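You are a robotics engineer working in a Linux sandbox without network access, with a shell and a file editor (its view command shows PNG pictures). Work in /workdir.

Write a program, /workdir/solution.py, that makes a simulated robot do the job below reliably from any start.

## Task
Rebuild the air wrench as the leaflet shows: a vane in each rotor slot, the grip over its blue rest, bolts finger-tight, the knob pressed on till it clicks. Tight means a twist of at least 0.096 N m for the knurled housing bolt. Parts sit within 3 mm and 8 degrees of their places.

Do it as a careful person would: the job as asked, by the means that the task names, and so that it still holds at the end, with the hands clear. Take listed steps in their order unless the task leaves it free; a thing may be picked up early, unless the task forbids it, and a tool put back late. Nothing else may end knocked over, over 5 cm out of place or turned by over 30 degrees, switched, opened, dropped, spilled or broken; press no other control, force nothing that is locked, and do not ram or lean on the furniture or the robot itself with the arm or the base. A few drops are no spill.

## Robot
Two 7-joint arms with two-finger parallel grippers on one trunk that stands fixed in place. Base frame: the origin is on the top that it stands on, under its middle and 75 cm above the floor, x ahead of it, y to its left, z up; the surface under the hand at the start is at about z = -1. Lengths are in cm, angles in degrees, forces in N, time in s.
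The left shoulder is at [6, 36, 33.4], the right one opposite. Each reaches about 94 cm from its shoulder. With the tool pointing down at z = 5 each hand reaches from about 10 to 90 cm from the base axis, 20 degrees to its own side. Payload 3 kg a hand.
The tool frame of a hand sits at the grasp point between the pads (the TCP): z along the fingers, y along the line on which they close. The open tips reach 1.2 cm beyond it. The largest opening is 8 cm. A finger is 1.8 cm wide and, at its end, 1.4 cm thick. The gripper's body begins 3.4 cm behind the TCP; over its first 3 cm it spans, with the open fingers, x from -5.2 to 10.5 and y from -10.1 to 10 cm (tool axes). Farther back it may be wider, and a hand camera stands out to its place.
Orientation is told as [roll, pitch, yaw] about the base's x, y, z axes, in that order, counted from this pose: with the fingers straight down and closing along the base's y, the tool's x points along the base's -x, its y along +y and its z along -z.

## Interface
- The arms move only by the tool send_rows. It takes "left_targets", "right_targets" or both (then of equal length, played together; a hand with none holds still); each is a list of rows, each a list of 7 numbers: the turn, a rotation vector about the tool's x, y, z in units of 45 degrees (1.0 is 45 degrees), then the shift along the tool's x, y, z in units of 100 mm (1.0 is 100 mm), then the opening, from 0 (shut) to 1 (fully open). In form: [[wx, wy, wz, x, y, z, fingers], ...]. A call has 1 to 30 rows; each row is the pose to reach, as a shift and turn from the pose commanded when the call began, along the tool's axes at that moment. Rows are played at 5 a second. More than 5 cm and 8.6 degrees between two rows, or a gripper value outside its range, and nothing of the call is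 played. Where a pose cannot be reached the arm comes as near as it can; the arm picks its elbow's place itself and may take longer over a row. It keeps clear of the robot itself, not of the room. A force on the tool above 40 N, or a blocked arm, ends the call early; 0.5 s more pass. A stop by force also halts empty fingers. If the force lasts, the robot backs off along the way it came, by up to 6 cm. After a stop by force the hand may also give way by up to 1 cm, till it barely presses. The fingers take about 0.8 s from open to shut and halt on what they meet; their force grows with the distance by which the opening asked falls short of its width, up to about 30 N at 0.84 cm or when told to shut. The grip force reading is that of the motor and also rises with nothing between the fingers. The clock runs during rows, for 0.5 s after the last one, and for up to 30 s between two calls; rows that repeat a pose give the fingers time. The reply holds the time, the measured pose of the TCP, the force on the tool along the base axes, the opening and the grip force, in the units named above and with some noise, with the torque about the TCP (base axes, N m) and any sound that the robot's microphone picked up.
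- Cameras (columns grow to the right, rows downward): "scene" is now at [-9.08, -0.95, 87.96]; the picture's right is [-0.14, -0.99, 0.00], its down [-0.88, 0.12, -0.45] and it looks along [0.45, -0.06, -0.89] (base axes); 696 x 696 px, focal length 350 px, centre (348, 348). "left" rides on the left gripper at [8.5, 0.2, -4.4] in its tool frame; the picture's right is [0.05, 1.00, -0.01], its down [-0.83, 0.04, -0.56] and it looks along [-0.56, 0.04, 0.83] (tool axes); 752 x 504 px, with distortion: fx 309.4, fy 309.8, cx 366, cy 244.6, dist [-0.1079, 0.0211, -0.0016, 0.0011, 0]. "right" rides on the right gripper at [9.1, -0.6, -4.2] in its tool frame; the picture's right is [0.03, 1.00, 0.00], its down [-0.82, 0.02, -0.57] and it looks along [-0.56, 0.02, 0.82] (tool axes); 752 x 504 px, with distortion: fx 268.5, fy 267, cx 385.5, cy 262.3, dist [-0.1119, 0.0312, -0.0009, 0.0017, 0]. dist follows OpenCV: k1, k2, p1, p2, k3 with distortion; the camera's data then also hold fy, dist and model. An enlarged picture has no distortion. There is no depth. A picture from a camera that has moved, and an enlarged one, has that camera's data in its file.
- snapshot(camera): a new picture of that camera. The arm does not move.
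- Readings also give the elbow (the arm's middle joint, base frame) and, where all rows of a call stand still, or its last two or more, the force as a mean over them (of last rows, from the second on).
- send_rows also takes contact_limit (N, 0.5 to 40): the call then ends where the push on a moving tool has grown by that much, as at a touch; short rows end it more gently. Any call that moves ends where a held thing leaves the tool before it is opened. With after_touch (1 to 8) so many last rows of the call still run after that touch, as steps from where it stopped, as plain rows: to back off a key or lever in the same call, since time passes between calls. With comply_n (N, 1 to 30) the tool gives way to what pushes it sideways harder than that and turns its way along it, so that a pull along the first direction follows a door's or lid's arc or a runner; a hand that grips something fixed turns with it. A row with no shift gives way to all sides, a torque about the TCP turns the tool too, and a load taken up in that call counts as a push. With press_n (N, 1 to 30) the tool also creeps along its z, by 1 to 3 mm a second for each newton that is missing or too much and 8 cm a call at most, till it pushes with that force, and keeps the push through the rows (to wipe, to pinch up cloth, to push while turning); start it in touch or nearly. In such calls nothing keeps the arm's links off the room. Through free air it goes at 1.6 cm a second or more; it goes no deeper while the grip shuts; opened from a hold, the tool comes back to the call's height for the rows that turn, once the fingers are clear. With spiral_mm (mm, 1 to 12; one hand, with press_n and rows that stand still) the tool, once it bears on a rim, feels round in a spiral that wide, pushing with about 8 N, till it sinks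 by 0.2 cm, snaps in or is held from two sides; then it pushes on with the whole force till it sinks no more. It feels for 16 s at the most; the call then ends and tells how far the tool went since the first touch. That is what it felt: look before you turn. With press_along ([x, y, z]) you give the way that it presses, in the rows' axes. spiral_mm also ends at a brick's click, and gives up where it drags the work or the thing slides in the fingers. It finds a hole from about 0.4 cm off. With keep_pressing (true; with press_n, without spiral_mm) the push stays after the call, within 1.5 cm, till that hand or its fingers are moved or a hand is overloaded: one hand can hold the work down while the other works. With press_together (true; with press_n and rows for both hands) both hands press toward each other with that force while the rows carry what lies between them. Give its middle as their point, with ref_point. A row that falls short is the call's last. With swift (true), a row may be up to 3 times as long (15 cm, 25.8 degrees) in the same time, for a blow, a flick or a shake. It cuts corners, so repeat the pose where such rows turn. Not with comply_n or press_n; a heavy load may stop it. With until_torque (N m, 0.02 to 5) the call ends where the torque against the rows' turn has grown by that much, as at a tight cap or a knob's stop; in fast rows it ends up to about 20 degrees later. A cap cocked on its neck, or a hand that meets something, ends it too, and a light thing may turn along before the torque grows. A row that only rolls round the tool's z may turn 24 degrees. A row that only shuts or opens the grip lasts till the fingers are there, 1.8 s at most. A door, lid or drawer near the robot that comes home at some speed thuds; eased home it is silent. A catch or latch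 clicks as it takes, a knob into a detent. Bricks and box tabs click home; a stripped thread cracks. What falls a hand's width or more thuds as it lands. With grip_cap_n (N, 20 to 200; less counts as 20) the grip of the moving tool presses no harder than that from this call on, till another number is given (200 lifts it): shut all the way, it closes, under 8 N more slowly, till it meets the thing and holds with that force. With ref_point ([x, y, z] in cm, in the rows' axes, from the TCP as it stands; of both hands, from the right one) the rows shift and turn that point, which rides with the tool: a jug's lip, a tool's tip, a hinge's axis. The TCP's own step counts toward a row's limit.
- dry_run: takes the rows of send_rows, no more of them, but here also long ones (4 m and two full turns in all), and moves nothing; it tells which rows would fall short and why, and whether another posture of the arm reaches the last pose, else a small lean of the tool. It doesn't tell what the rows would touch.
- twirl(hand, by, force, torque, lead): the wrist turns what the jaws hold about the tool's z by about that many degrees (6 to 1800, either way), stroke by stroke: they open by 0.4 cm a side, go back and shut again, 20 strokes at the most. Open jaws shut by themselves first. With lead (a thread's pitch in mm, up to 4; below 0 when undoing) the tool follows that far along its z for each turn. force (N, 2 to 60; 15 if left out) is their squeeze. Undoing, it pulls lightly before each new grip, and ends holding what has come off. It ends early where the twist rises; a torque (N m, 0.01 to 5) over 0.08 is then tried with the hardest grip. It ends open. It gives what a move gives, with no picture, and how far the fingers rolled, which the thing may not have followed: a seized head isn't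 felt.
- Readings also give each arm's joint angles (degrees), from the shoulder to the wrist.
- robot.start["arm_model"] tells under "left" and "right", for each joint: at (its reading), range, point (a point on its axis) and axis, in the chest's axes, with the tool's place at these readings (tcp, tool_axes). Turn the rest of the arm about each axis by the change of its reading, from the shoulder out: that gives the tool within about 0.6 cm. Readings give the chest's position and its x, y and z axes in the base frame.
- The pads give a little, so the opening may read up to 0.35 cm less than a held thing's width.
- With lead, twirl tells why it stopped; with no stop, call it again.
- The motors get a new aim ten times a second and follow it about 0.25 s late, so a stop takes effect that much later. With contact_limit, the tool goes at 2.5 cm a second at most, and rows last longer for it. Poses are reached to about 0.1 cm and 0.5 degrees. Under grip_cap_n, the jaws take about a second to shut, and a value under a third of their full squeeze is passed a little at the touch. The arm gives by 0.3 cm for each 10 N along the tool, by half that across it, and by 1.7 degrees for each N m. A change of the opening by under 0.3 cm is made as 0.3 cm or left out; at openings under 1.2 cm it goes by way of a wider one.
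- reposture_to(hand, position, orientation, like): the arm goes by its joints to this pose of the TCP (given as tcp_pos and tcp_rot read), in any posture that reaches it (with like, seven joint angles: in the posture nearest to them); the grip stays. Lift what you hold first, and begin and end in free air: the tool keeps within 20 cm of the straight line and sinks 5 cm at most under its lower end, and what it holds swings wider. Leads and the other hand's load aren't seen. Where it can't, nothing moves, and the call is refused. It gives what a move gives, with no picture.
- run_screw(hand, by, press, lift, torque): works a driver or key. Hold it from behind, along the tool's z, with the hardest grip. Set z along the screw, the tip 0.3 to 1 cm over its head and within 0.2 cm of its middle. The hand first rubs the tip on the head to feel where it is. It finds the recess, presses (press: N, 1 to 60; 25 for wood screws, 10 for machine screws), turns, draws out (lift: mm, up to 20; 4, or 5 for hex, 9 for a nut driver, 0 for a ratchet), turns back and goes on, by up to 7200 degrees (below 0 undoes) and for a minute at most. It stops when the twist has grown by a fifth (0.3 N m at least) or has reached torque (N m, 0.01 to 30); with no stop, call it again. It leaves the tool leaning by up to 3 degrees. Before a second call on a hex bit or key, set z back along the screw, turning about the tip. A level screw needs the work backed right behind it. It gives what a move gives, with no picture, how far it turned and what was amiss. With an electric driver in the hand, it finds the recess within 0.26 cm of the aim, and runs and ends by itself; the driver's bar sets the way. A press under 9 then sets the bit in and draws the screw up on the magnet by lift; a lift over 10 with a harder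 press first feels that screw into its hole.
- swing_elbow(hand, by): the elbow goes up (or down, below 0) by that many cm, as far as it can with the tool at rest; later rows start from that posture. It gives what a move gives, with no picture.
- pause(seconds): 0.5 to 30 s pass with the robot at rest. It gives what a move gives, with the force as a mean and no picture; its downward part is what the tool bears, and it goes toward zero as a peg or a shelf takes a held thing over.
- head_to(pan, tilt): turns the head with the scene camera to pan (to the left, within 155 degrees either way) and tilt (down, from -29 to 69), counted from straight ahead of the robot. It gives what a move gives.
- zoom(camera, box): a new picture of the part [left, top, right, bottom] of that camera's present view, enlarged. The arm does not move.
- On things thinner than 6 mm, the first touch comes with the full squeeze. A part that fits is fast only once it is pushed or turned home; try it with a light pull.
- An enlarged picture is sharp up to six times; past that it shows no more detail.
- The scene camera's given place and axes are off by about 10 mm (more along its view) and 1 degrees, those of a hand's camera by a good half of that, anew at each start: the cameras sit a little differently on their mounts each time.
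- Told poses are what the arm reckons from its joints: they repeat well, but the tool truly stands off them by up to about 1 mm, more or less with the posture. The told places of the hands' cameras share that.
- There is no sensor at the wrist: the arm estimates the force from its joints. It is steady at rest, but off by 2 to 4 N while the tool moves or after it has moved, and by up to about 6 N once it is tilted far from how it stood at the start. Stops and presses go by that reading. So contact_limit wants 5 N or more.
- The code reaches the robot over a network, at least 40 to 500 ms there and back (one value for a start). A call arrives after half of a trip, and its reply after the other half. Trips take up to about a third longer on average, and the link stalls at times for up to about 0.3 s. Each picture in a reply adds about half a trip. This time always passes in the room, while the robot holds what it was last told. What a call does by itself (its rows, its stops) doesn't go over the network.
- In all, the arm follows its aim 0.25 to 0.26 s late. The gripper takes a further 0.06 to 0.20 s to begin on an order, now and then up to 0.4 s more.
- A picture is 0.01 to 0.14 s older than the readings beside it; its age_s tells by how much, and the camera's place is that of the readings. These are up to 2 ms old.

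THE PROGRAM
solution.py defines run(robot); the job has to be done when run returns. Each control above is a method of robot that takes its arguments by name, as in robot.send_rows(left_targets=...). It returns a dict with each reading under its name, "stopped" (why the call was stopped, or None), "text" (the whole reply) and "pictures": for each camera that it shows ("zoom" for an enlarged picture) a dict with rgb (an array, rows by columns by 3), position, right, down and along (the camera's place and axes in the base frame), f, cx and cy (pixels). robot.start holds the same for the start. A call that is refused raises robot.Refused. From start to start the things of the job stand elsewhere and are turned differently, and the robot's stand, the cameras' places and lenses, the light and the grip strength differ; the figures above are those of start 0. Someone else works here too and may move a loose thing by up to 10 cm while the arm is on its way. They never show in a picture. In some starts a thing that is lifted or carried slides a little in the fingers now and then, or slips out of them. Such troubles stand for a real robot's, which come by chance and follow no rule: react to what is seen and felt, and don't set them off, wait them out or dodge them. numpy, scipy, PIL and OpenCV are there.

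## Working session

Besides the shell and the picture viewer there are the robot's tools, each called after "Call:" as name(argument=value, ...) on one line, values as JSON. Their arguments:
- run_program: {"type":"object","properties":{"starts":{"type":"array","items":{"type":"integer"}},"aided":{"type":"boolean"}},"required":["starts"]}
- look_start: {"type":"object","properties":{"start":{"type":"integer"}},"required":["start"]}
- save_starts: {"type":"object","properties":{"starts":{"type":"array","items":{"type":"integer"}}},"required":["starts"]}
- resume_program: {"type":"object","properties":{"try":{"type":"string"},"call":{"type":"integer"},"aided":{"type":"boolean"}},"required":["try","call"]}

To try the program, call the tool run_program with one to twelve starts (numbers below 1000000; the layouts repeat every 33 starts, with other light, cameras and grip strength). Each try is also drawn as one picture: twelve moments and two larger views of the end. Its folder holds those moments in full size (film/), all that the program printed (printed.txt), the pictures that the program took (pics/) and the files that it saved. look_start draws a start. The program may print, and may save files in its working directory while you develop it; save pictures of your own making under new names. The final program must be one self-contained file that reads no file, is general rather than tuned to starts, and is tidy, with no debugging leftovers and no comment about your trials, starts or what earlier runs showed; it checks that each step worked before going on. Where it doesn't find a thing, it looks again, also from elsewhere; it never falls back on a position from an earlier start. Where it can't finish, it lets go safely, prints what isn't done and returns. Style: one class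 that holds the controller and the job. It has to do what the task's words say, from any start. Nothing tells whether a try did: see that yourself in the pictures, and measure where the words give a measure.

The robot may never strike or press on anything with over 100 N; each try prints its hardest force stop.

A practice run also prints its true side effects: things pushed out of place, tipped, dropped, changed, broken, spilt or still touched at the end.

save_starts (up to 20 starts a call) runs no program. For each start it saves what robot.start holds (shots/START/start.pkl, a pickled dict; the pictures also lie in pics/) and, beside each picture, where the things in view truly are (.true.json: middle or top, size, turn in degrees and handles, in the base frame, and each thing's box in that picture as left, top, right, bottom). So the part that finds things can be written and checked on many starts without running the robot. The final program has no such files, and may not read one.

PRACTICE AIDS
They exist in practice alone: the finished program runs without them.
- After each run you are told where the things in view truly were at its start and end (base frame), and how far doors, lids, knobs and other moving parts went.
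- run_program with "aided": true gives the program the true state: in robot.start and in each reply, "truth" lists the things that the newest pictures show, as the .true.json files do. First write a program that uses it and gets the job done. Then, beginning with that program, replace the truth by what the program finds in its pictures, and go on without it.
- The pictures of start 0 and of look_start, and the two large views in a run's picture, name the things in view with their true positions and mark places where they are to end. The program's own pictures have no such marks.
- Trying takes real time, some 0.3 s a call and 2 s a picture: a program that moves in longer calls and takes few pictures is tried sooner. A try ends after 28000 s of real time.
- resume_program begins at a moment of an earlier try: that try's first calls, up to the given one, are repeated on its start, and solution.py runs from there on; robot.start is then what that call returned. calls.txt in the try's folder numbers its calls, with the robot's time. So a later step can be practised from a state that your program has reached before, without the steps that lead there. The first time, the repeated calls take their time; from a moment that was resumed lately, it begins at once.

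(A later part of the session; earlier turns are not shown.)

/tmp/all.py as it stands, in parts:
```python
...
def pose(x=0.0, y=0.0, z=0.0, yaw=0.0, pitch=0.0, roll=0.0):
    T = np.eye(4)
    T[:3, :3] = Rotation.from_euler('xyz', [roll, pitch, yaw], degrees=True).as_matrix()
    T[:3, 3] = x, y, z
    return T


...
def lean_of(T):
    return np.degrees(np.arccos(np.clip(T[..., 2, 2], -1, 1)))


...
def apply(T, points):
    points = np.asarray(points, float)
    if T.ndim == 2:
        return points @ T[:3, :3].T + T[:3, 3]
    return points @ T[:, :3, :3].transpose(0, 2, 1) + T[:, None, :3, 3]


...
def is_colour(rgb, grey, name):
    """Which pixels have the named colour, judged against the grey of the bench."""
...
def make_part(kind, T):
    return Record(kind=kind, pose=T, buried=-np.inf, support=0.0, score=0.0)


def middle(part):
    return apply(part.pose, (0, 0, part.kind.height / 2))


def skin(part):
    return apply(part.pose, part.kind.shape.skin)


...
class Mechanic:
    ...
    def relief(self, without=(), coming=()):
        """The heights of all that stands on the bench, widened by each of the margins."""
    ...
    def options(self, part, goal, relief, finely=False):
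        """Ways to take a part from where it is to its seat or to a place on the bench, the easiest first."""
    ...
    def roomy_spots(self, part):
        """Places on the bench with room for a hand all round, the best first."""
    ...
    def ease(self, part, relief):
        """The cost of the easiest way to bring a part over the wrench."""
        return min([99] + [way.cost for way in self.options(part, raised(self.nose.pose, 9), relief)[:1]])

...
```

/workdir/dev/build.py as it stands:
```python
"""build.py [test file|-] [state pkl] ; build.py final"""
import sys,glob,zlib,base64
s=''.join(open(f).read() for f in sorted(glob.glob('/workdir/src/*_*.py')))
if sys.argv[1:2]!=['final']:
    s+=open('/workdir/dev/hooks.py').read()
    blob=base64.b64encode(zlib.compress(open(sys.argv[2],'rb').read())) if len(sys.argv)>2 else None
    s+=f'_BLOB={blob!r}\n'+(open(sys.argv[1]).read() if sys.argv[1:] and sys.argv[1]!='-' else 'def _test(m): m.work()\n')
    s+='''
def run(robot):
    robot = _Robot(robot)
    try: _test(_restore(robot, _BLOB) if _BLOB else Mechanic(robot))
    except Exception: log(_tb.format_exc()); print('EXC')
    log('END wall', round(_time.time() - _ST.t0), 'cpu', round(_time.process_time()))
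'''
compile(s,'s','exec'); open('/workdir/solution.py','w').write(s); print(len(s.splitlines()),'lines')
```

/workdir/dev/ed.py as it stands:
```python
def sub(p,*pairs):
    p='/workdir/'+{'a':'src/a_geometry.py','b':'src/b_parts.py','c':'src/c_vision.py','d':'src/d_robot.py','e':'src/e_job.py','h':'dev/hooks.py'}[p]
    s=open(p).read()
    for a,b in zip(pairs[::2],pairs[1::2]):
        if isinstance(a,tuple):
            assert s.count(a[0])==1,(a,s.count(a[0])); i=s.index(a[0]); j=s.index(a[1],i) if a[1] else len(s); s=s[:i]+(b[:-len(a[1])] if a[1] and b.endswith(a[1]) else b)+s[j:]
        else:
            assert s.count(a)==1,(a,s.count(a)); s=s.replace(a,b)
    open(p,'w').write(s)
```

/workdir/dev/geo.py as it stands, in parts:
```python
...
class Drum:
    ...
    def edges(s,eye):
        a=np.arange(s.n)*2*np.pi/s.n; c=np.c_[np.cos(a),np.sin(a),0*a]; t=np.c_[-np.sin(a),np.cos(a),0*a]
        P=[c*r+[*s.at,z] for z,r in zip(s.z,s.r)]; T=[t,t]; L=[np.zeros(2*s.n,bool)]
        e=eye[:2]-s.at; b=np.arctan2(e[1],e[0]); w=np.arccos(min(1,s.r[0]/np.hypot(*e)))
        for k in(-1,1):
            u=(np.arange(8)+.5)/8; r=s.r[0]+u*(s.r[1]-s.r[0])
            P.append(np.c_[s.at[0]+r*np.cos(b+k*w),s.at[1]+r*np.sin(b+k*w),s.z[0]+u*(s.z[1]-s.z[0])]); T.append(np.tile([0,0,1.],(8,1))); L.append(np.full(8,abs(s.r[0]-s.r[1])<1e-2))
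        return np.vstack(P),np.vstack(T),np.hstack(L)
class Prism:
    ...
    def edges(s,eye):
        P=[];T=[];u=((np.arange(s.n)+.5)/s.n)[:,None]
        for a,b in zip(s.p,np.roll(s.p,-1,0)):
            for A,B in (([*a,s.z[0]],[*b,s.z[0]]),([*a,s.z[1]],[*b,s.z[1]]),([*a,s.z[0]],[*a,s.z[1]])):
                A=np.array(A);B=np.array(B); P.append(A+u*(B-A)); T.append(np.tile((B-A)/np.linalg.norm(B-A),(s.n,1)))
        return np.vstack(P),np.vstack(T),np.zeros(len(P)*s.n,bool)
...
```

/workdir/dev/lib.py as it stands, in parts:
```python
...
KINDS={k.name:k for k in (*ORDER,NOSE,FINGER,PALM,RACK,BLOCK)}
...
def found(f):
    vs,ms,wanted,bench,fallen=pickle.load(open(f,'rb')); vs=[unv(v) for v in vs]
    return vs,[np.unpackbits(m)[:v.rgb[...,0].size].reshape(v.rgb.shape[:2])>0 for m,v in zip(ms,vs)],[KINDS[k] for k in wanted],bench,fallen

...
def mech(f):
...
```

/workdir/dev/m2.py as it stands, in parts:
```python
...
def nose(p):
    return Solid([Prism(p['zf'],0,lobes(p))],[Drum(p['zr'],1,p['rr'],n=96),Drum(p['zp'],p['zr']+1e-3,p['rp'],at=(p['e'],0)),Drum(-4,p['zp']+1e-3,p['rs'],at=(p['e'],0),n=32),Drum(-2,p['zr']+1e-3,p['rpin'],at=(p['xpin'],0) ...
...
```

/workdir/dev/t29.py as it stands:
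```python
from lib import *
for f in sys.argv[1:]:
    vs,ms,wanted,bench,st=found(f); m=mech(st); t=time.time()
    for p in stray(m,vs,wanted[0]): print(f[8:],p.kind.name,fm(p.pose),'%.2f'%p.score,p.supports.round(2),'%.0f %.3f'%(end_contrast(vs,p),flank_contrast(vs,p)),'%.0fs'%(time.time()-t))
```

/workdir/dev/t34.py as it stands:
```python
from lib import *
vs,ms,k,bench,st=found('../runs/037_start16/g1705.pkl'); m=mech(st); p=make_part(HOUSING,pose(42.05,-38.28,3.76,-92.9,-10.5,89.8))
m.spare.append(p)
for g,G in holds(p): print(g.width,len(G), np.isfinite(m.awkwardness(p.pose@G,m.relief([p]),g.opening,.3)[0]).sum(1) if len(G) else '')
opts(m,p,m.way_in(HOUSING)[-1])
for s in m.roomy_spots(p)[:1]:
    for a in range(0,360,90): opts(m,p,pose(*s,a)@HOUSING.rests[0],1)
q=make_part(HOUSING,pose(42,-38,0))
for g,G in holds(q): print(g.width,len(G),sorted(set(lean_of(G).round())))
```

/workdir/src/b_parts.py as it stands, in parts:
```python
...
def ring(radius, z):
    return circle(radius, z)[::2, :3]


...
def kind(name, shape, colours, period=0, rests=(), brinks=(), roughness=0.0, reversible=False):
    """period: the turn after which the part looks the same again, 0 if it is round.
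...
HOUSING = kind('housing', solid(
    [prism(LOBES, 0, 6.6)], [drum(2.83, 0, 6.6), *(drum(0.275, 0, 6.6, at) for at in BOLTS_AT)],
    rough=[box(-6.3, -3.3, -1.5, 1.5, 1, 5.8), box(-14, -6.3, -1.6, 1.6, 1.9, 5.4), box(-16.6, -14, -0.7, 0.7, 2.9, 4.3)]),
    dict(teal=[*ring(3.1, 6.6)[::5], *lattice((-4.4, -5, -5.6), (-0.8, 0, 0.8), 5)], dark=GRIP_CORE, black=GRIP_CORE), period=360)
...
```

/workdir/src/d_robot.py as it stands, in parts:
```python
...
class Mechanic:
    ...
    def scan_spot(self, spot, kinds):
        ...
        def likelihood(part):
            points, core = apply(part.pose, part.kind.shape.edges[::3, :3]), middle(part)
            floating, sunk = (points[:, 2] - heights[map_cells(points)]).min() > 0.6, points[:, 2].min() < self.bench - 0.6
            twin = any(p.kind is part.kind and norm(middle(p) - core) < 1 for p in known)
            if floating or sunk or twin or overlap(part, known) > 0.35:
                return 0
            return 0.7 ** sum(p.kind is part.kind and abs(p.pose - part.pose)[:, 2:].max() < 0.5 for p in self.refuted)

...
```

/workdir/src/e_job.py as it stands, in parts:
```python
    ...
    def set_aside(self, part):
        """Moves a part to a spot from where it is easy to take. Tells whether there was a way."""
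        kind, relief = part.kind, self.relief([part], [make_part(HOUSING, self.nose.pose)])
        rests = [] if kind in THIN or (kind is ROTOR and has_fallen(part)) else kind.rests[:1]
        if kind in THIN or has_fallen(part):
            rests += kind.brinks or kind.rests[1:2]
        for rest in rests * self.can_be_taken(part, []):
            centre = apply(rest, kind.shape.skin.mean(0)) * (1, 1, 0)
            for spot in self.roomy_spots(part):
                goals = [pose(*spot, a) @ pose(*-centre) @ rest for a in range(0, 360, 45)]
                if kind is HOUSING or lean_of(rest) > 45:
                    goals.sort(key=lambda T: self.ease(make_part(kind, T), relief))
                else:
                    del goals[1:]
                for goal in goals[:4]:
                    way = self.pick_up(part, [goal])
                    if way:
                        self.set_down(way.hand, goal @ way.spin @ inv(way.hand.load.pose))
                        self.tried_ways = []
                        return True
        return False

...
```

```bash
cd /workdir/dev; export OMP_NUM_THREADS=1; cat > e15.py <<'EOF'
from ed import sub
sub('d', """            points, core = apply(part.pose, part.kind.shape.edges[::3, :3]), middle(part)
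""", """            points, core = apply(part.pose, part.kind.shape.skin[::1 + len(part.kind.shape.skin) // 1500]), middle(part)
""")
sub('e', """            rests += kind.brinks or kind.rests[1:2]
""", """            rests += kind.brinks or [T for T in kind.rests if 45 < lean_of(T) < 135][:1 + (kind is HOUSING)]
""")
EOF
python3 e15.py; python3 - <<'EOF'
from lib import *
for k in KINDS.values(): print(k.name,len(k.shape.skin),len(k.shape.edges))
EOF
python3 t29.py ../runs/037_start14/g0293.pkl ../runs/037_start14/g0311.pkl ../runs/037_start17/g0198.pkl ../runs/037_start17/g0204.pkl; python3 t34.py
```

```text
bearing 778 395
pin 240 176
front plate 2092 284
rotor 4838 914
cylinder 5092 488
vane 321 172
rear plate 2771 551
housing 16516 938
cover 3693 606
bolt 648 296
knob 788 212
nose 24895 808
finger 1401 0
palm 17132 0
rack 8462 572
block 12878 466
037_start14/g0293.pkl front plate (26.27,-2.81,4.27|y-66.6 l4.5) 0.77 [0.82 0.72] 114 0.045 7s
037_start14/g0311.pkl front plate (26.27,-2.79,4.27|y-66.6 l4.5) 0.66 [0.79 0.55] 100 -0.001 7s
037_start17/g0198.pkl bearing (39.51,7.58,-0.01|y-121.3 l1.0) 0.28 [0.46 0.35] 112 -0.073 5s
037_start17/g0204.pkl bearing (39.55,7.70,-0.14|y-0.0 l0.3) 0.21 [0.5  0.25] 54 -0.020 6s
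3 0 
3 0 
0.72 0 
0.72 10 [0 0]
3 0 
4.8 20 [17  9]
0.72 0 
housing 0 options 0.1s
housing 0 options 0.1s
housing 0 options 0.1s
housing 0 options 0.1s
housing 0 options 0.1s
3 6 [np.float64(0.0), np.float64(10.0), np.float64(20.0), np.float64(30.0)]
3 5 [np.float64(0.0), np.float64(10.0), np.float64(20.0)]
0.72 2 [np.float64(0.0)]
0.72 14 [np.float64(0.0), np.float64(30.0), np.float64(45.0), np.float64(55.0)]
```

```bash
cd /workdir/dev; export OMP_NUM_THREADS=1; cat > e16.py <<'EOF'
from ed import sub
sub('b', "dict(red=ring(1, 0.8), steel=ring(0.3, 0.8)), reversible=True)", "dict(red=ring(1, 0.8), not_red=ring(0.3, 0.8)), reversible=True)")
sub('c', """    hue, saturation, value = cv2.split(""", """    if name == 'not_red':
        return ~is_colour(rgb, grey, 'red')
    hue, saturation, value = cv2.split(""")
EOF
python3 e16.py; python3 t29.py ../runs/037_start17/g0198.pkl ../runs/037_start17/g0204.pkl; cat > t34.py <<'EOF'
from lib import *
vs,ms,k,bench,st=found('../runs/037_start16/g1705.pkl'); m=mech(st); p=make_part(HOUSING,pose(42.05,-38.28,3.76,-92.9,-10.5,89.8))
m.spare.append(p); relief=m.relief([p],[make_part(HOUSING,m.nose.pose)])
for rest in HOUSING.rests[1:]:
    centre = apply(rest, HOUSING.shape.skin.mean(0)) * (1, 1, 0)
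    for spot in m.roomy_spots(p):
        goals = [pose(*spot, a) @ pose(*-centre) @ rest for a in range(0, 360, 45)]
        print(spot.round(), [(round(m.ease(make_part(HOUSING,T),relief)), len(m.options(p,T,relief))) for T in goals])
EOF
python3 t34.py
```

```text
037_start17/g0198.pkl bearing (39.51,7.58,-0.02|y-0.0 l0.9) 0.41 [0.48 0.35] 110 -0.074 6s
037_start17/g0204.pkl bearing (39.55,7.70,-0.14|y-0.0 l0.3) 0.29 [0.5  0.25] 54 -0.020 5s
[ 44. -44.  -0.] [(13, 17), (13, 10), (13, 17), (13, 17), (13, 17), (15, 11), (22, 17), (15, 18)]
[44. 34. -0.] [(13, 23), (16, 25), (99, 14), (13, 7), (13, 9), (21, 9), (18, 9), (15, 9)]
[ 56. -44.  -0.] [(13, 17), (99, 7), (99, 17), (99, 14), (13, 11), (13, 8), (17, 17), (13, 17)]
[ 44. -44.  -0.] [(13, 0), (17, 0), (22, 0), (13, 0), (13, 0), (13, 0), (17, 0), (13, 0)]
[44. 34. -0.] [(12, 0), (21, 0), (17, 0), (14, 0), (99, 0), (99, 0), (17, 0), (13, 0)]
[ 56. -44.  -0.] [(13, 0), (15, 0), (16, 0), (13, 0), (13, 0), (99, 0), (99, 0), (99, 0)]
```

```bash
cd /workdir/dev; grep -c not_red ../src/*.py; rm -rf ../src_038; cp -r ../src ../src_038; python3 build.py -; df -h /workdir | tail -1; free -m
```

```text
../src/a_geometry.py:0
../src/b_parts.py:1
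../src/c_vision.py:1
../src/d_robot.py:0
../src/e_job.py:0
2180 lines
/dev/vda        252G   12G   70G  15% /
               total        used        free      shared  buff/cache   available
Mem:            3984         410        3553          13         279        3574
Swap:              0           0           0
```

Call:
run_program(starts=[1,5,9,13,14,15,17,19])

```text
start 1: the program ran to its end; ended at 2531 s after 1527 calls; force stops 0; side effects: none; picture: runs/038_start1/film.png
truly, at the start (base frame, cm): motor bearing middle [30.3, -10.4, -0.3], turned -54.0 degrees; brass front plate middle [41.6, 20.3, -0.3], turned 170.0 degrees; slotted rotor middle [7.1, -15.0, 3.3], turned -62.0 degrees; dark motor cylinder middle [30.5, 41.0, 1.5], turned 57.0 degrees; silver rear plate middle [45.8, 26.2, 0.1], turned -166.0 degrees; motor bearing middle [14.5, -2.1, -0.3], turned 107.0 degrees; teal wrench housing middle [35.7, -25.5, 2.6], turned -93.0 degrees; black back cover middle [19.4, -42.7, 0.6], turned 41.0 degrees; knurled housing bolt middle [24.2, -26.4, 4.2], turned -97.0 degrees; knurled housing bolt middle [23.7, -30.3, 4.2], turned -97.0 degrees; knurled housing bolt middle [23.3, -34.3, 4.2], turned -97.0 degrees; red power knob middle [44.2, -6.4, 0.1], turned -109.0 degrees; leaflet middle [62.2, -0.4, 13.6], turned -100.0 degrees
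truly, at the end (base frame, cm): motor bearing middle [37.8, -4.2, 4.7], turned -142.0 degrees; brass front plate middle [37.9, -4.3, 5.5], turned -97.0 degrees; dark motor cylinder middle [37.9, -4.3, 8.1], turned -97.0 degrees; silver rear plate middle [37.9, -4.3, 11.1], turned -97.0 degrees; teal wrench housing middle [38.6, 1.8, 8.7], turned -97.0 degrees; black back cover middle [37.5, -4.0, 13.3], turned 143.0 degrees; knurled housing bolt middle [37.4, -7.8, 9.5], turned -60.0 degrees; knurled housing bolt middle [41.1, -2.9, 9.5], turned -97.0 degrees; knurled housing bolt middle [35.0, -2.1, 9.5], turned 13.0 degrees; red power knob middle [37.9, -4.3, 14.4], turned 24.0 degrees

start 5: the program ran to its end; ended at 2856 s after 1482 calls; force stops 1, the hardest at 56 N; side effects: none; picture: runs/038_start5/film.png
truly, at the start (base frame, cm): motor bearing middle [13.5, 6.0, -0.5], turned -5.0 degrees; brass front plate middle [30.4, -10.1, -0.5], turned 8.0 degrees; slotted rotor middle [43.2, 16.7, 3.2], turned 178.0 degrees; dark motor cylinder middle [32.3, 32.5, 1.3], turned -61.0 degrees; silver rear plate middle [45.7, -8.9, -0.1], turned 35.0 degrees; motor bearing middle [4.2, 17.9, -0.5], turned -68.0 degrees; teal wrench housing middle [31.6, -31.9, 1.9], turned -70.0 degrees; black back cover middle [28.9, 48.0, 0.4], turned -30.0 degrees; knurled housing bolt middle [22.1, -23.4, 4.0], turned -88.0 degrees; knurled housing bolt middle [22.2, -27.4, 4.0], turned -88.0 degrees; knurled housing bolt middle [22.4, -31.4, 4.0], turned -88.0 degrees; red power knob middle [42.2, 6.3, -0.1], turned 107.0 degrees; leaflet middle [60.8, 14.0, 12.5], turned -87.0 degrees
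truly, at the end (base frame, cm): slotted rotor middle [32.1, 0.5, 7.6], turned 93.0 degrees; dark motor cylinder middle [32.1, 0.5, 7.9], turned -89.0 degrees; silver rear plate middle [32.1, 0.5, 10.9], turned -90.0 degrees; teal wrench housing middle [31.9, 6.7, 8.5], turned -88.0 degrees; black back cover middle [31.8, 0.7, 13.1], turned 152.0 degrees; knurled housing bolt middle [32.2, -3.0, 9.3], turned -30.0 degrees; knurled housing bolt middle [35.1, 2.4, 9.3], turned -105.0 degrees; knurled housing bolt middle [28.9, 2.2, 9.3], turned 36.0 degrees; red power knob middle [32.1, 0.5, 14.3], turned 160.0 degrees

start 9: the program ran to its end; ended at 2281 s after 1343 calls; force stops 0; side effects: none; picture: runs/038_start9/film.png
truly, at the start (base frame, cm): motor bearing middle [43.6, 7.6, 0.4], turned -84.0 degrees; brass front plate middle [43.3, -0.8, 0.4], turned 132.0 degrees; slotted rotor middle [20.7, -31.2, 4.0], turned 125.0 degrees; dark motor cylinder middle [35.8, 16.0, 2.2], turned 59.0 degrees; silver rear plate middle [23.5, 7.4, 0.8], turned 115.0 degrees; motor bearing middle [10.7, 18.0, 0.4], turned 148.0 degrees; teal wrench housing middle [45.9, -43.2, 3.3], turned -48.0 degrees; black back cover middle [49.3, -22.2, 1.3], turned -29.0 degrees; knurled housing bolt middle [29.6, -44.4, 4.9], turned -83.0 degrees; knurled housing bolt middle [30.0, -48.4, 4.9], turned -83.0 degrees; knurled housing bolt middle [30.5, -52.4, 4.9], turned -83.0 degrees; red power knob middle [39.9, 21.8, 0.8], turned 160.0 degrees; leaflet middle [65.2, -13.7, 13.8], turned -86.0 degrees
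truly, at the end (base frame, cm): motor bearing middle [37.6, -19.7, 5.4], turned -119.0 degrees; brass front plate middle [37.6, -19.7, 6.2], turned -83.0 degrees; teal wrench housing middle [36.8, -13.6, 9.4], turned -83.0 degrees; black back cover middle [37.9, -19.5, 14.0], turned 37.0 degrees; knurled housing bolt middle [38.0, -23.2, 10.2], turned 43.0 degrees; knurled housing bolt middle [40.4, -17.6, 10.2], turned 26.0 degrees; knurled housing bolt middle [34.3, -18.3, 10.2], turned -43.0 degrees; red power knob middle [37.6, -19.7, 15.1], turned 117.0 degrees

start 13: the program ran to its end; ended at 2313 s after 1398 calls; force stops 0; side effects: none; picture: runs/038_start13/film.png
truly, at the start (base frame, cm): motor bearing middle [15.8, 13.5, -0.5], turned -96.0 degrees; brass front plate middle [46.5, 6.4, -0.5], turned -143.0 degrees; slotted rotor middle [48.0, -15.1, 3.2], turned 64.0 degrees; dark motor cylinder middle [43.0, 32.2, 1.3], turned -117.0 degrees; silver rear plate middle [32.3, 7.4, -0.1], turned -49.0 degrees; motor bearing middle [41.7, 10.1, -0.5], turned -131.0 degrees; teal wrench housing middle [42.0, -36.1, 2.4], turned -96.0 degrees; black back cover middle [54.1, -44.0, 0.4], turned 85.0 degrees; knurled housing bolt middle [27.9, -39.1, 4.0], turned -87.0 degrees; knurled housing bolt middle [28.1, -43.1, 4.0], turned -87.0 degrees; knurled housing bolt middle [28.3, -47.1, 4.0], turned -87.0 degrees; red power knob middle [56.8, 10.3, -0.1], turned -23.0 degrees; leaflet middle [65.7, -12.8, 12.0], turned -85.0 degrees
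truly, at the end (base frame, cm): brass front plate middle [37.6, -15.0, 5.3], turned -87.0 degrees; slotted rotor middle [37.6, -15.0, 7.6], turned 93.0 degrees; dark motor cylinder middle [37.6, -15.0, 7.9], turned -88.0 degrees; silver rear plate middle [37.6, -15.0, 10.9], turned -88.0 degrees; motor bearing middle [37.6, -15.0, 4.5], turned -170.0 degrees; teal wrench housing middle [37.3, -8.8, 8.5], turned -87.0 degrees; black back cover middle [37.2, -14.8, 13.1], turned 153.0 degrees; knurled housing bolt middle [37.7, -18.5, 9.3], turned 44.0 degrees; knurled housing bolt middle [40.5, -13.1, 9.3], turned 128.0 degrees; knurled housing bolt middle [34.4, -13.4, 9.3], turned -58.0 degrees; red power knob middle [37.6, -15.0, 14.2], turned -30.0 degrees

start 14: the program ran to its end; ended at 2282 s after 1434 calls; force stops 0; side effects: none; picture: runs/038_start14/film.png
truly, at the start (base frame, cm): motor bearing middle [29.6, 16.4, -0.2], turned 175.0 degrees; brass front plate middle [17.6, -2.2, -0.2], turned -64.0 degrees; slotted rotor middle [30.8, -5.8, 3.4], turned 125.0 degrees; dark motor cylinder middle [41.9, 17.4, 1.6], turned 29.0 degrees; silver rear plate middle [63.9, -26.7, 0.2], turned 63.0 degrees; motor bearing middle [13.0, 21.5, -0.2], turned -121.0 degrees; teal wrench housing middle [34.2, -27.3, 2.7], turned -103.0 degrees; black back cover middle [41.2, 42.6, 0.7], turned -48.0 degrees; knurled housing bolt middle [24.7, -29.8, 4.3], turned -95.0 degrees; knurled housing bolt middle [24.4, -33.8, 4.3], turned -95.0 degrees; knurled housing bolt middle [24.1, -37.8, 4.3], turned -95.0 degrees; red power knob middle [49.9, 27.1, 0.2], turned -20.0 degrees; leaflet middle [58.0, -0.5, 12.0], turned -98.0 degrees
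truly, at the end (base frame, cm): slotted rotor middle [37.5, -7.2, 7.8], turned -156.0 degrees; dark motor cylinder middle [37.5, -7.2, 8.2], turned -95.0 degrees; teal wrench housing middle [37.9, -1.0, 8.8], turned -94.0 degrees; black back cover middle [37.4, -7.6, 13.4], turned -94.0 degrees; knurled housing bolt middle [37.2, -10.7, 9.6], turned -161.0 degrees; knurled housing bolt middle [40.7, -5.7, 9.6], turned -132.0 degrees; knurled housing bolt middle [34.6, -5.2, 9.6], turned 4.0 degrees; red power knob middle [37.5, -7.2, 14.5], turned -75.0 degrees

start 15: the program ran to its end; ended at 3675 s after 1921 calls; force stops 0; side effects: none; picture: runs/038_start15/film.png
truly, at the start (base frame, cm): motor bearing middle [26.3, 18.1, -0.5], turned -1.0 degrees; brass front plate middle [30.8, 26.1, -0.5], turned -51.0 degrees; slotted rotor middle [33.5, -22.2, 1.1], turned -111.0 degrees; dark motor cylinder middle [45.3, 4.0, 1.3], turned -100.0 degrees; silver rear plate middle [6.9, 12.4, -0.1], turned -28.0 degrees; motor bearing middle [23.6, 30.4, -0.5], turned 135.0 degrees; teal wrench housing middle [39.3, -20.8, 2.4], turned -75.0 degrees; black back cover middle [45.6, -16.2, 0.4], turned -112.0 degrees; knurled housing bolt middle [26.2, -23.2, 4.0], turned -86.0 degrees; knurled housing bolt middle [26.5, -27.2, 4.0], turned -86.0 degrees; knurled housing bolt middle [26.8, -31.1, 4.0], turned -86.0 degrees; red power knob middle [46.4, 15.5, -0.1], turned 133.0 degrees; leaflet middle [63.1, 9.1, 13.0], turned -84.0 degrees
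truly, at the end (base frame, cm): dark motor cylinder middle [35.3, 1.1, 7.9], turned -86.0 degrees; teal wrench housing middle [34.8, 7.3, 8.5], turned -86.0 degrees; black back cover middle [35.3, 0.7, 13.1], turned -86.0 degrees; knurled housing bolt middle [35.5, -2.4, 9.3], turned -55.0 degrees; knurled housing bolt middle [38.2, 3.2, 9.3], turned -103.0 degrees; knurled housing bolt middle [32.1, 2.7, 9.3], turned 12.0 degrees; red power knob middle [35.3, 1.1, 14.2], turned -164.0 degrees

start 17: the program ran to its end; ended at 3362 s after 1886 calls; force stops 0; side effects: none; picture: runs/038_start17/film.png
truly, at the start (base frame, cm): motor bearing middle [43.0, 6.0, -0.5], turned -92.0 degrees; brass front plate middle [29.3, 46.4, -0.5], turned 32.0 degrees; slotted rotor middle [52.9, -21.0, 3.1], turned -33.0 degrees; dark motor cylinder middle [42.4, 32.5, 1.3], turned 98.0 degrees; silver rear plate middle [15.2, 4.8, -0.1], turned -40.0 degrees; motor bearing middle [27.7, 10.6, -0.5], turned 70.0 degrees; teal wrench housing middle [29.9, -39.0, 1.9], turned 83.0 degrees; black back cover middle [49.7, -32.6, 0.4], turned 108.0 degrees; knurled housing bolt middle [23.2, -22.6, 4.0], turned -94.0 degrees; knurled housing bolt middle [23.0, -26.6, 4.0], turned -94.0 degrees; knurled housing bolt middle [22.7, -30.6, 4.0], turned -94.0 degrees; red power knob middle [16.6, 33.9, -0.1], turned -84.0 degrees; leaflet middle [59.1, 9.3, 12.2], turned -85.0 degrees
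truly, at the end (base frame, cm): motor bearing middle [35.7, 0.2, 4.5], turned 173.0 degrees; brass front plate middle [35.7, 0.2, 5.3], turned -95.0 degrees; slotted rotor middle [35.6, 0.2, 7.5], turned 6.0 degrees; dark motor cylinder middle [35.6, 0.2, 7.9], turned -94.0 degrees; motor bearing middle [35.6, 0.2, 11.4], turned -24.0 degrees; teal wrench housing middle [36.0, 6.4, 8.5], turned -93.0 degrees; black back cover middle [35.3, 0.4, 13.1], turned 147.0 degrees; knurled housing bolt middle [35.4, -3.3, 9.3], turned -90.0 degrees; knurled housing bolt middle [38.8, 1.8, 9.3], turned -118.0 degrees; knurled housing bolt middle [32.7, 2.2, 9.3], turned 24.0 degrees; red power knob middle [16.6, 33.9, -0.1], turned -84.0 degrees
EXC

start 19: the program ran to its end; ended at 3424 s after 1934 calls; force stops 3, the hardest at 230 N; side effects: none; picture: runs/038_start19/film.png
truly, at the start (base frame, cm): motor bearing middle [30.5, 7.9, 0.2], turned 31.0 degrees; brass front plate middle [48.5, 31.0, 0.2], turned -45.0 degrees; slotted rotor middle [18.3, -42.1, 3.8], turned -63.0 degrees; dark motor cylinder middle [13.5, 17.5, 2.0], turned -51.0 degrees; silver rear plate middle [9.4, -6.8, 0.6], turned 148.0 degrees; motor bearing middle [25.0, 16.1, 0.2], turned -142.0 degrees; teal wrench housing middle [32.6, -35.5, 2.6], turned -85.0 degrees; black back cover middle [42.9, -35.9, 1.1], turned -84.0 degrees; knurled housing bolt middle [26.2, -33.8, 4.7], turned -86.0 degrees; knurled housing bolt middle [26.5, -37.7, 4.7], turned -86.0 degrees; knurled housing bolt middle [26.8, -41.7, 4.7], turned -86.0 degrees; red power knob middle [38.2, 6.8, 0.6], turned -85.0 degrees; leaflet middle [58.0, -2.5, 14.1], turned -77.0 degrees
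truly, at the end (base frame, cm): brass front plate middle [35.3, -9.4, 6.0], turned -86.0 degrees; teal wrench housing middle [34.9, -3.3, 9.2], turned -86.0 degrees; black back cover middle [35.3, -9.9, 13.8], turned -86.0 degrees; knurled housing bolt middle [35.5, -13.0, 10.0], turned -76.0 degrees; knurled housing bolt middle [38.2, -7.4, 10.0], turned -101.0 degrees; knurled housing bolt middle [32.1, -7.9, 10.0], turned -71.0 degrees; red power knob middle [35.3, -9.5, 14.9], turned -71.0 degrees
```

```bash
cd /workdir/dev; ./tr 038; grep -n "passed its limit" ../runs/038_*/log.txt | cut -c1-330
```

```text
## 038_start1 knob18 [1527 2531s] END wall 4472 cpu 244
   init @99 scan*2
   make @112 aside-knob
   bear12 @884 unseated
   bolt15 @1037 SLIP lost
## 038_start5 knob18 [1482 2856s] END wall 3881 cpu 184
   fron2 @326 unseated
   bear12 @897 unseated*2
   tigh @1324 F56
## 038_start9 knob18 [1343 2281s] END wall 3154 cpu 156
   bear12 @802 unseated*2
## 038_start13 knob18 [1398 2313s] END wall 3342 cpu 179
   hous13 @826 refuted
## 038_start14 knob18 [1434 2282s] END wall 3008 cpu 200
   rear11 @776 blocked
   bear12 @890 unseated
## 038_start15 knob18 [1921 3675s] END wall 4849 cpu 526
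   make @92 aside-roto moved aside-roto moved aside-roto moved aside-roto moved
   roto3 @471 aside-roto moved aside-roto moved aside-roto moved aside-roto moved scan*2 drag aside-hous aside-roto
   bear12 @1355 unseated
## 038_start17 knob18 [1886 3362s] END wall 6500 cpu 388
   pin1 @182 SLIP lost moved
   fron2 @370 refuted
   rear11 @1092 noentry
   bear12 @1242 unseated
   tigh @1728 [1728 2695s] TROUBLE LookupError('a bolt is not tight')
   knob18 @1833 aside-knob
## 038_start19 knob18 [1934 3424s] END wall 4605 cpu 462
   make @88 aside-knob*2
   bear0 @126 F48 F56 SLIP notatseat*2 scan*2
   vane9 @750 SLIP lost scan
   vane10 @864 aside-vane aside-knob aside-rear aside-vane aside-knob aside-bear aside-vane aside-knob drag scan*2 aside-vane F230 lost scan*2 aside-vane
   rear11 @1208 SLIP lost
   bear12 @1323 unseated*2
   knob18 @1857 drag
../runs/038_start19/log.txt:20:[126 229s]    send_rows left {} [35.26, -9.58, 7.16] F [1.6, 0.5, 1.1] gap 2.82 stopped in row 4 (left hand): the force on the tool passed its limit at 48 N (the readings are from after the  
../runs/038_start19/log.txt:21:[127 230s]    send_rows left {} [35.26, -9.58, 7.16] F [2.1, 0.2, 1.0] gap 2.82 stopped in row 2 (left hand): the force on the tool passed its limit at 56 N (the readings are from after the  
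../runs/038_start19/log.txt:266:[1042 1660s]    send_rows left {} [27.01, -3.25, 1.51] F [0.3, 0.0, 0.1] gap 0.0 stopped in row 1 (left hand): the force on the tool passed its limit at 230 N (the readings are from after the 
../runs/038_start5/log.txt:265:[1324 2145s]    twirl left {'hand': 'left', 'by': 1100, 'force': 15, 'lead': 0.8} [32.26, -3.0, 15.5] F [-0.1, 1.0, 1.5] gap 0.0 the force on the tool passed its limit at 56 N (the readings are from after the stop); the commanded pose is n {'fingers rolled': 455.0, 'strokes': 6}
```

```bash
cd /workdir/dev; sed -n 8,45p ../runs/038_start19/log.txt | cut -c1-260; echo ......; sed -n 195,290p ../runs/038_start19/log.txt | grep -v " dry " | cut -c1-220
```

```text
[88 167s] ASIDE knob
[88 167s] plan knob (38.31,6.82,-0.23|y0.0 l0.1) NONE
[88 167s] plan knob (38.31,6.82,-0.23|y0.0 l0.1) NONE
[88 167s] plan knob (38.31,6.82,-0.23|y0.0 l0.1) NONE
[88 167s] ===== bearing 0 wall 211
[90 167s] plan bearing (30.65,7.88,-0.23|y-0.0 l0.1) left cost 2.9 w2.8 pick (30.6,7.7,1.6|y-110.0 l10.0) put (35.3,-9.6,6.5|y-115.7 l10.0) lift 0.65
[96 186s] close True (30.64,7.89,-0.26|y0.1 l0.2) chg (-0.02,0.01,-0.03|-0.3,-0.1,0.1) sup 0.75
[99 189s] still True (-0.01,0.02,0.00|0.0,-0.0,-0.0) sup 0.84
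[113 209s] show ok (0.03,-0.03,0.07|0.0,0.4,0.0) sup 0.74
[117 214s] load ok (0.01,-0.01,-0.02|0.0,0.0,0.0) sup 0.76
[124 223s]   push 6N left 0.08: -0.01/2 -0.34/3 -0.36/6 -0.37/8 -0.38/-0 xy [0.02 0.02] F [ 1. -1.  7.]
[124 223s] let go at (0.02,0.02,-0.38|y79.9 l0.2) F [2.2, -0.3, 1.0]
[126 229s]    send_rows left {} [35.26, -9.58, 7.16] F [1.6, 0.5, 1.1] gap 2.82 stopped in row 4 (left hand): the force on the tool passed its limit at 48 N (the readings are from after the  
[127 230s]    send_rows left {} [35.26, -9.58, 7.16] F [2.1, 0.2, 1.0] gap 2.82 stopped in row 2 (left hand): the force on the tool passed its limit at 56 N (the readings are from after the  
[129 231s]    send_rows left {} [35.27, -9.55, 10.16] F [1.3, -0.3, 0.7] gap 0.0 stopped in row 4 (left hand): the held thing left the tool; the commanded pose is now the measured one 
[131 233s] TROUBLE LookupError('the bearing is not at its seat')
[137 243s]    reposture_to right {'hand': 'right', 'position': [50.1655531769377, -52.07494673630643, 40.0], 'orientation': [0, 0, 0.0], 'like': [-20, -10, 0, 120, 0, 65, -20]} [50.2, -52.1, 39.96] F [1.2, -2.5, 1.8] gap 8.01 None 
[142 255s]    reposture_to left {'hand': 'left', 'position': [50.1655531769377, 52.07494673630643, 40.0], 'orientation': [0, 0, 0.0], 'like': [-20, -10, 0, 120, 0, 65, -20]} [50.13, 52.09, 39.97] F [0.7, -0.2, 0.6] gap 8.01 None 
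[150 257s] find_parts 9 None hou(33.5,-42.3,-0.1|y-85.2 l9.7)0.69 cov(43.0,-35.5,-0.2|y36.1 l0.5)0.45 cyl(13.6,17.5,-0.3|y-50.7 l0.2)0.69 fro(48.7,31.1,-0.2|y-44.8 l0.4)0.76 rea(9.5,-6.8,-0.2|y147.7 l0.3)0.67 bea(25.1,16.1,-0.2|y-0.0 l0.1)0.59 kno(38.3,6.8,-0.
[150 257s] ===== bearing 0 wall 312
[150 257s] NOTE second look
[158 286s] TROUBLE LookupError('the bearing is not at its seat')
[163 295s]    reposture_to left {'hand': 'left', 'position': [51.97293723448887, 26.228150531565312, 40.0], 'orientation': [0, 0, -31.999999999999993], 'like': [12, -10, 0, 120, 0, 65, -20]} [51.98, 26.2, 40.03] F [1.0, 0.2, -0.5] gap 8.01 None 
[167 302s]    reposture_to right {'hand': 'right', 'position': [51.97293723448887, -26.228150531565312, 40.0], 'orientation': [0, 0, 31.999999999999993], 'like': [12, -10, 0, 120, 0, 65, -20]} [52.01, -26.23, 40.01] F [-1.4, -1.0, 1.7] gap 8.01 None 
[175 304s] find_parts 9 None hou(33.6,-42.3,-0.1|y-85.2 l9.7)0.66 cov(43.0,-35.4,-0.2|y35.8 l0.6)0.43 cyl(13.6,17.5,-0.3|y-50.6 l0.2)0.72 fro(48.7,31.1,-0.2|y-44.7 l0.4)0.75 rea(9.5,-6.8,-0.2|y147.6 l0.3)0.68 bea(25.1,16.1,-0.2|y-0.0 l0.1)0.61 kno(38.3,6.8,-0.
[175 304s] ===== bearing 0 wall 362
[183 304s] find_parts 9 None hou(33.6,-42.3,-0.1|y-85.2 l9.7)0.67 cov(43.0,-35.4,-0.2|y36.1 l0.6)0.45 cyl(13.6,17.5,-0.3|y-50.7 l0.2)0.71 fro(48.7,31.1,-0.2|y-44.7 l0.3)0.76 rea(9.5,-6.8,-0.2|y147.6 l0.3)0.68 bea(25.1,16.1,-0.2|y-0.0 l0.1)0.61 kno(38.3,6.8,-0.
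[183 304s] NOTE scan [  4. -53.  -0.] ['bearing']
[187 342s] find_stray bearing  0s
[187 342s] NOTE scan [35. -9.  5.] ['bearing']
[197 362s] find_stray bearing (34.5,-9.2,5.5|y-0.0 l0.1)0.67 5s
[199 362s] plan bearing (34.48,-9.20,5.51|y-0.0 l0.1) left cost 2.3 w2.8 pick (34.5,-9.2,7.2|y-100.0 l0.1) put (35.4,-9.4,6.5|y-105.7 l0.0) lift 0.57
[205 377s] close True (34.48,-9.19,5.56|y0.0 l0.1) chg (0.00,0.01,0.05|0.2,0.0,0.0) sup 0.79
[208 379s] still True (-0.01,0.03,-0.00|0.0,0.0,0.0) sup 0.80
[219 396s] show ok (0.03,-0.07,0.03|-0.5,0.0,-0.0) sup 0.74
[225 402s] load ok (0.02,0.02,0.00|0.0,-0.0,0.0) sup 0.74
[232 415s]   push 6N left 0.13: -0.06/-0 -0.32/4 -0.32/8 -0.40/6 -0.41/-0 xy [-0.02  0.05] F [-2.  3.  7.]
[232 415s] let go at (-0.02,0.05,-0.41|y80.2 l0.1) F [0.1, -0.4, 0.9]
......
[864 1273s] ASIDE knob
[864 1273s] plan knob (38.31,6.82,-0.23|y-0.0 l0.1) NONE
[864 1273s] plan knob (38.31,6.82,-0.23|y-0.0 l0.1) NONE
[864 1273s] plan knob (38.31,6.82,-0.23|y-0.0 l0.1) NONE
[864 1273s] ASIDE rear plate
[869 1308s] plan rear plate (9.48,-6.76,-0.24|y147.6 l0.3) left cost 2.4 w3.7 pick (9.3,-6.8,2.0|y7.6 l14.7) put (43.9,32.1,2.0|y-60.0 l15.0) lift 0.00
[878 1327s] close True (9.49,-6.78,-0.26|y147.1 l0.4) chg (-0.02,0.02,-0.02|-0.2,-0.1,-0.5) sup 0.59
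[881 1330s] still True (0.02,-0.02,-0.00|0.0,0.0,0.0) sup 0.67
[902 1362s]   push 4N left 0.56: -3.31/0 -6.11/5 -6.10/0 xy [-40.72  11.61] F [-2.  0.  8.]
[902 1362s] let go at (-40.72,11.61,-6.10|y166.0 l0.2) F [0.1, 0.4, 1.2]
[905 1366s] plan vane (25.48,-2.04,0.25|y-42.0 l90.4) NONE
[905 1366s] ASIDE vane
[905 1366s] plan vane (25.48,-2.04,0.25|y-42.0 l90.4) NONE
[905 1366s] plan vane (25.48,-2.04,0.25|y-42.0 l90.4) NONE
[905 1366s] plan vane (25.48,-2.04,0.25|y-42.0 l90.4) NONE
[905 1366s] plan vane (25.48,-2.04,0.25|y-42.0 l90.4) NONE
[905 1366s] plan vane (25.48,-2.04,0.25|y-42.0 l90.4) NONE
[905 1366s] plan vane (25.48,-2.04,0.25|y-42.0 l90.4) NONE
[905 1366s] plan vane (25.48,-2.04,0.25|y-42.0 l90.4) NONE
[905 1366s] plan vane (25.48,-2.04,0.25|y-42.0 l90.4) NONE
[905 1366s] plan vane (25.48,-2.04,0.25|y-42.0 l90.4) NONE
[905 1366s] plan vane (25.48,-2.04,0.25|y-42.0 l90.4) NONE
[905 1366s] plan vane (25.48,-2.04,0.25|y-42.0 l90.4) NONE
[905 1366s] plan vane (25.48,-2.04,0.25|y-42.0 l90.4) NONE
[905 1366s] ASIDE knob
[905 1366s] plan knob (38.31,6.82,-0.23|y-0.0 l0.1) NONE
[905 1366s] plan knob (38.31,6.82,-0.23|y-0.0 l0.1) NONE
[905 1366s] plan knob (38.31,6.82,-0.23|y-0.0 l0.1) NONE
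[905 1366s] ASIDE bearing
[907 1366s] plan bearing (25.06,16.13,-0.23|y-0.0 l0.1) left cost 1.1 w2.8 pick (25.1,16.1,1.6|y-50.0 l20.1) put (52.0,46.0,1.6|y-30.0 l20.0) lift 0.00
[915 1408s] close True (25.05,16.12,-0.27|y0.2 l0.3) chg (-0.02,-0.01,-0.04|-0.3,-0.3,0.2) sup 0.72
[918 1410s] still True (-0.02,-0.00,0.00|-0.0,-0.0,0.0) sup 0.70
[942 1442s]   push 4N left 0.57: -3.29/0 -6.10/5 -6.10/0 xy [-53.92  20.8 ] F [ 0. -1.  3.]
[942 1442s] let go at (-53.92,20.80,-6.10|y105.7 l0.1) F [0.9, -1.0, -1.4]
[945 1446s] plan vane (25.48,-2.04,0.25|y-42.0 l90.4) NONE
[945 1446s] ASIDE vane
[945 1446s] plan vane (25.48,-2.04,0.25|y-42.0 l90.4) NONE
[945 1446s] plan vane (25.48,-2.04,0.25|y-42.0 l90.4) NONE
[945 1446s] plan vane (25.48,-2.04,0.25|y-42.0 l90.4) NONE
[945 1446s] plan vane (25.48,-2.04,0.25|y-42.0 l90.4) NONE
[945 1446s] plan vane (25.48,-2.04,0.25|y-42.0 l90.4) NONE
[945 1446s] plan vane (25.48,-2.04,0.25|y-42.0 l90.4) NONE
[945 1446s] plan vane (25.48,-2.04,0.25|y-42.0 l90.4) NONE
[945 1446s] plan vane (25.48,-2.04,0.25|y-42.0 l90.4) NONE
[945 1446s] plan vane (25.48,-2.04,0.25|y-42.0 l90.4) NONE
[945 1446s] plan vane (25.48,-2.04,0.25|y-42.0 l90.4) NONE
[945 1446s] plan vane (25.48,-2.04,0.25|y-42.0 l90.4) NONE
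[945 1446s] plan vane (25.48,-2.04,0.25|y-42.0 l90.4) NONE
[945 1446s] ASIDE knob
[945 1446s] plan knob (38.31,6.82,-0.23|y-0.0 l0.1) NONE
[945 1446s] plan knob (38.31,6.82,-0.23|y-0.0 l0.1) NONE
[945 1446s] plan knob (38.31,6.82,-0.23|y-0.0 l0.1) NONE
[945 1446s] NOTE drags 664 [[-8.1, -9.3, -5.6], [-5.0, -6.4, -5.6]] ('right', 8, '(-8.22,-13.70,-4.04|y165.0 l20.0)', [-7.7, 0.0, 0.0])
[955 1489s]   push 3N left 0.82: -4.80/2 -4.85/3 -4.82/1 xy [ -7.86 -13.74] F [ 0. -2.  5.]
[959 1500s] TROUBLE LookupError('the vane has been drawn into the open')
[964 1506s]    reposture_to left {'hand': 'left', 'position': [50.1655531769377, 52.07494673630643, 40.0], 'orientation': [0, 0, 0.0], 'like': [-20, -10, 0, 120, 0, 65, -20]} [50.14, 52.08, 39.99] F [0.8, 0.4, -0.3] gap 
[969 1516s]    reposture_to right {'hand': 'right', 'position': [50.1655531769377, -52.07494673630643, 40.0], 'orientation': [0, 0, 0.0], 'like': [-20, -10, 0, 120, 0, 65, -20]} [50.16, -52.09, 40.0] F [0.7, -1.2, 0.2] g
[977 1518s] find_parts 5 None hou(33.6,-42.3,-0.1|y-85.2 l9.7)0.69 cov(43.0,-35.5,-0.2|y35.8 l0.4)0.46 rea(44.0,32.1,-0.2|y80.8 l0.5)0.70 bea(52.2,46.1,-0.2|y-0.0 l0.1)0.64 kno(38.3,6.8,-0.2|y-0.0 l0.1)0.59
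[977 1518s] ===== vane 10 wall 1836
[985 1518s] find_parts 5 None hou(33.6,-42.3,-0.1|y-85.2 l9.7)0.69 cov(43.0,-35.5,-0.2|y36.2 l0.5)0.45 rea(44.0,32.1,-0.2|y80.8 l0.5)0.70 bea(52.2,46.1,-0.2|y0.0 l0.1)0.64 kno(38.3,6.8,-0.2|y0.0 l0.1)0.61
[1000 1557s] find_parts 1 rack 
[1000 1557s] NOTE scan [  3. -54.  -0.] ['vane']
[1010 1579s] find_stray vane  0s
[1010 1579s] NOTE scan [26.  4.  0.] ['vane']
[1021 1602s] find_stray vane (28.1,-4.7,-0.2|y-128.6 l90.2)0.52 28s
[1021 1602s] plan vane (28.14,-4.67,-0.13|y-128.6 l90.2) NONE
[1021 1602s] ASIDE vane
[1023 1602s] plan vane (24.85,-1.90,-0.14|y-131.6 l89.8) left cost 5.2 w1 pick (26.9,-3.2,1.2|y-169.9 l18.9) put (28.0,20.4,1.2|y-85.0 l19.8) lift 0.01
[1032 1650s] close True (24.87,-1.85,-0.15|y-130.3 l89.8) chg (-0.06,0.00,-0.01|-0.1,0.1,1.3) sup 0.51
[1035 1652s] still True (0.03,0.00,0.02|-0.0,-0.0,-0.0) sup 0.50
[1041 1660s]   push 3N left 0.30: -5.62/-0 -5.75/4 -5.75/0 xy [-6.93 -7.48] F [-1.  1.  3.]
[1042 1660s]    send_rows left {} [27.01, -3.25, 1.51] F [0.3, 0.0, 0.1] gap 0.0 stopped in row 1 (left hand): the force on the tool passed its limit at 230 N (the readings are from after the 
[1042 1661s] let go at (-6.77,-10.51,-5.99|y-0.7 l89.9) F [0.3, 0.0, 0.1]
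[1045 1665s] TROUBLE LookupError('the vane is not in the fingers')
[1050 1672s]    reposture_to right {'hand': 'right', 'position': [51.97293723448887, -26.228150531565312, 40.0], 'orientation': [0, 0, 31.999999999999993], 'like': [12, -10, 0, 120, 0, 65, -20]} [52.01, -26.26, 40.0] F [
[1055 1682s]    reposture_to left {'hand': 'left', 'position': [51.97293723448887, 26.228150531565312, 40.0], 'orientation': [0, 0, -31.999999999999993], 'like': [12, -10, 0, 120, 0, 65, -20]} [51.97, 26.24, 40.0] F [0.6
[1063 1684s] find_parts 5 None hou(33.6,-42.3,-0.1|y-85.2 l9.7)0.67 cov(43.0,-35.5,-0.2|y36.2 l0.5)0.44 rea(44.0,32.1,-0.2|y80.7 l0.5)0.71 bea(52.2,46.1,-0.2|y0.0 l0.1)0.64 kno(38.3,6.8,-0.2|y0.0 l0.1)0.60
[1063 1684s] ===== vane 10 wall 2005
[1071 1684s] find_parts 5 None hou(33.6,-42.3,-0.1|y-85.2 l9.7)0.67 cov(43.0,-35.4,-0.2|y35.8 l0.5)0.45 rea(44.0,32.1,-0.2|y80.8 l0.5)0.70 bea(52.2,46.1,-0.2|y0.0 l0.1)0.64 kno(38.3,6.8,-0.2|y-0.0 l0.1)0.59
[1082 1715s] find_parts 1 rack 
[1082 1715s] NOTE scan [  4. -53.  -0.] ['vane']
[1089 1731s] find_stray vane  0s
[1089 1731s] NOTE scan [27. -3. -0.] ['vane']
[1096 1743s] find_stray vane (28.3,-4.2,-0.1|y-128.3 l90.0)0.59 3s
[1096 1743s] plan vane (28.33,-4.23,-0.10|y-128.3 l90.0) NONE
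[1096 1743s] ASIDE vane
[1098 1743s] plan vane (28.33,-4.23,-0.10|y-128.3 l90.0) right cost 5.2 w1 pick (27.2,-3.0,1.0|y176.6 l1.9) put (27.9,19.4,1.0|y78.0 l0.0) lift 0.00
[1106 1769s] close True (28.30,-4.23,-0.06|y-125.7 l90.6) chg (0.02,0.04,0.02|0.6,0.2,2.4) sup 0.49
[1109 1771s] still True (0.05,0.00,0.06|0.0,-0.0,0.0) sup 0.45
[1115 1779s]   push 3N left 0.30: -5.86/-0 -6.00/4 -5.99/0 xy [-7.06 -7.73] F [ 1. -2.  3.]
[1134 1805s]   push 4N left 0.61: -3.23/-1 -5.93/4 -5.93/-0 xy [-28.54  -6.88] F [-0. -3.  5.]
[1134 1805s] let go at (-28.54,-6.88,-5.93|y-139.6 l90.1) F [0.2, -2.7, 0.4]
[1142 1817s] plan vane (26.37,18.51,-0.09|y134.7 l90.1) left cost 11.7 w1 pick (29.3,21.4,1.3|y44.8 l45.0) put (36.0,-11.4,10.4|y155.1 l45.1) lift 2.67
[1151 1839s] close True (26.11,18.16,-0.14|y138.9 l90.0) chg (-0.06,-0.05,-0.43|-0.0,1.9,2.3) sup 0.68
[1154 1841s] still True (0.03,-0.00,0.01|-0.0,-0.0,-0.0) sup 0.77
[1159 1848s]   push 3N left 0.37: -5.21/2 -5.34/4 -5.34/0 xy [-30.35  -4.71] F [ 2. -1.  7.]
```

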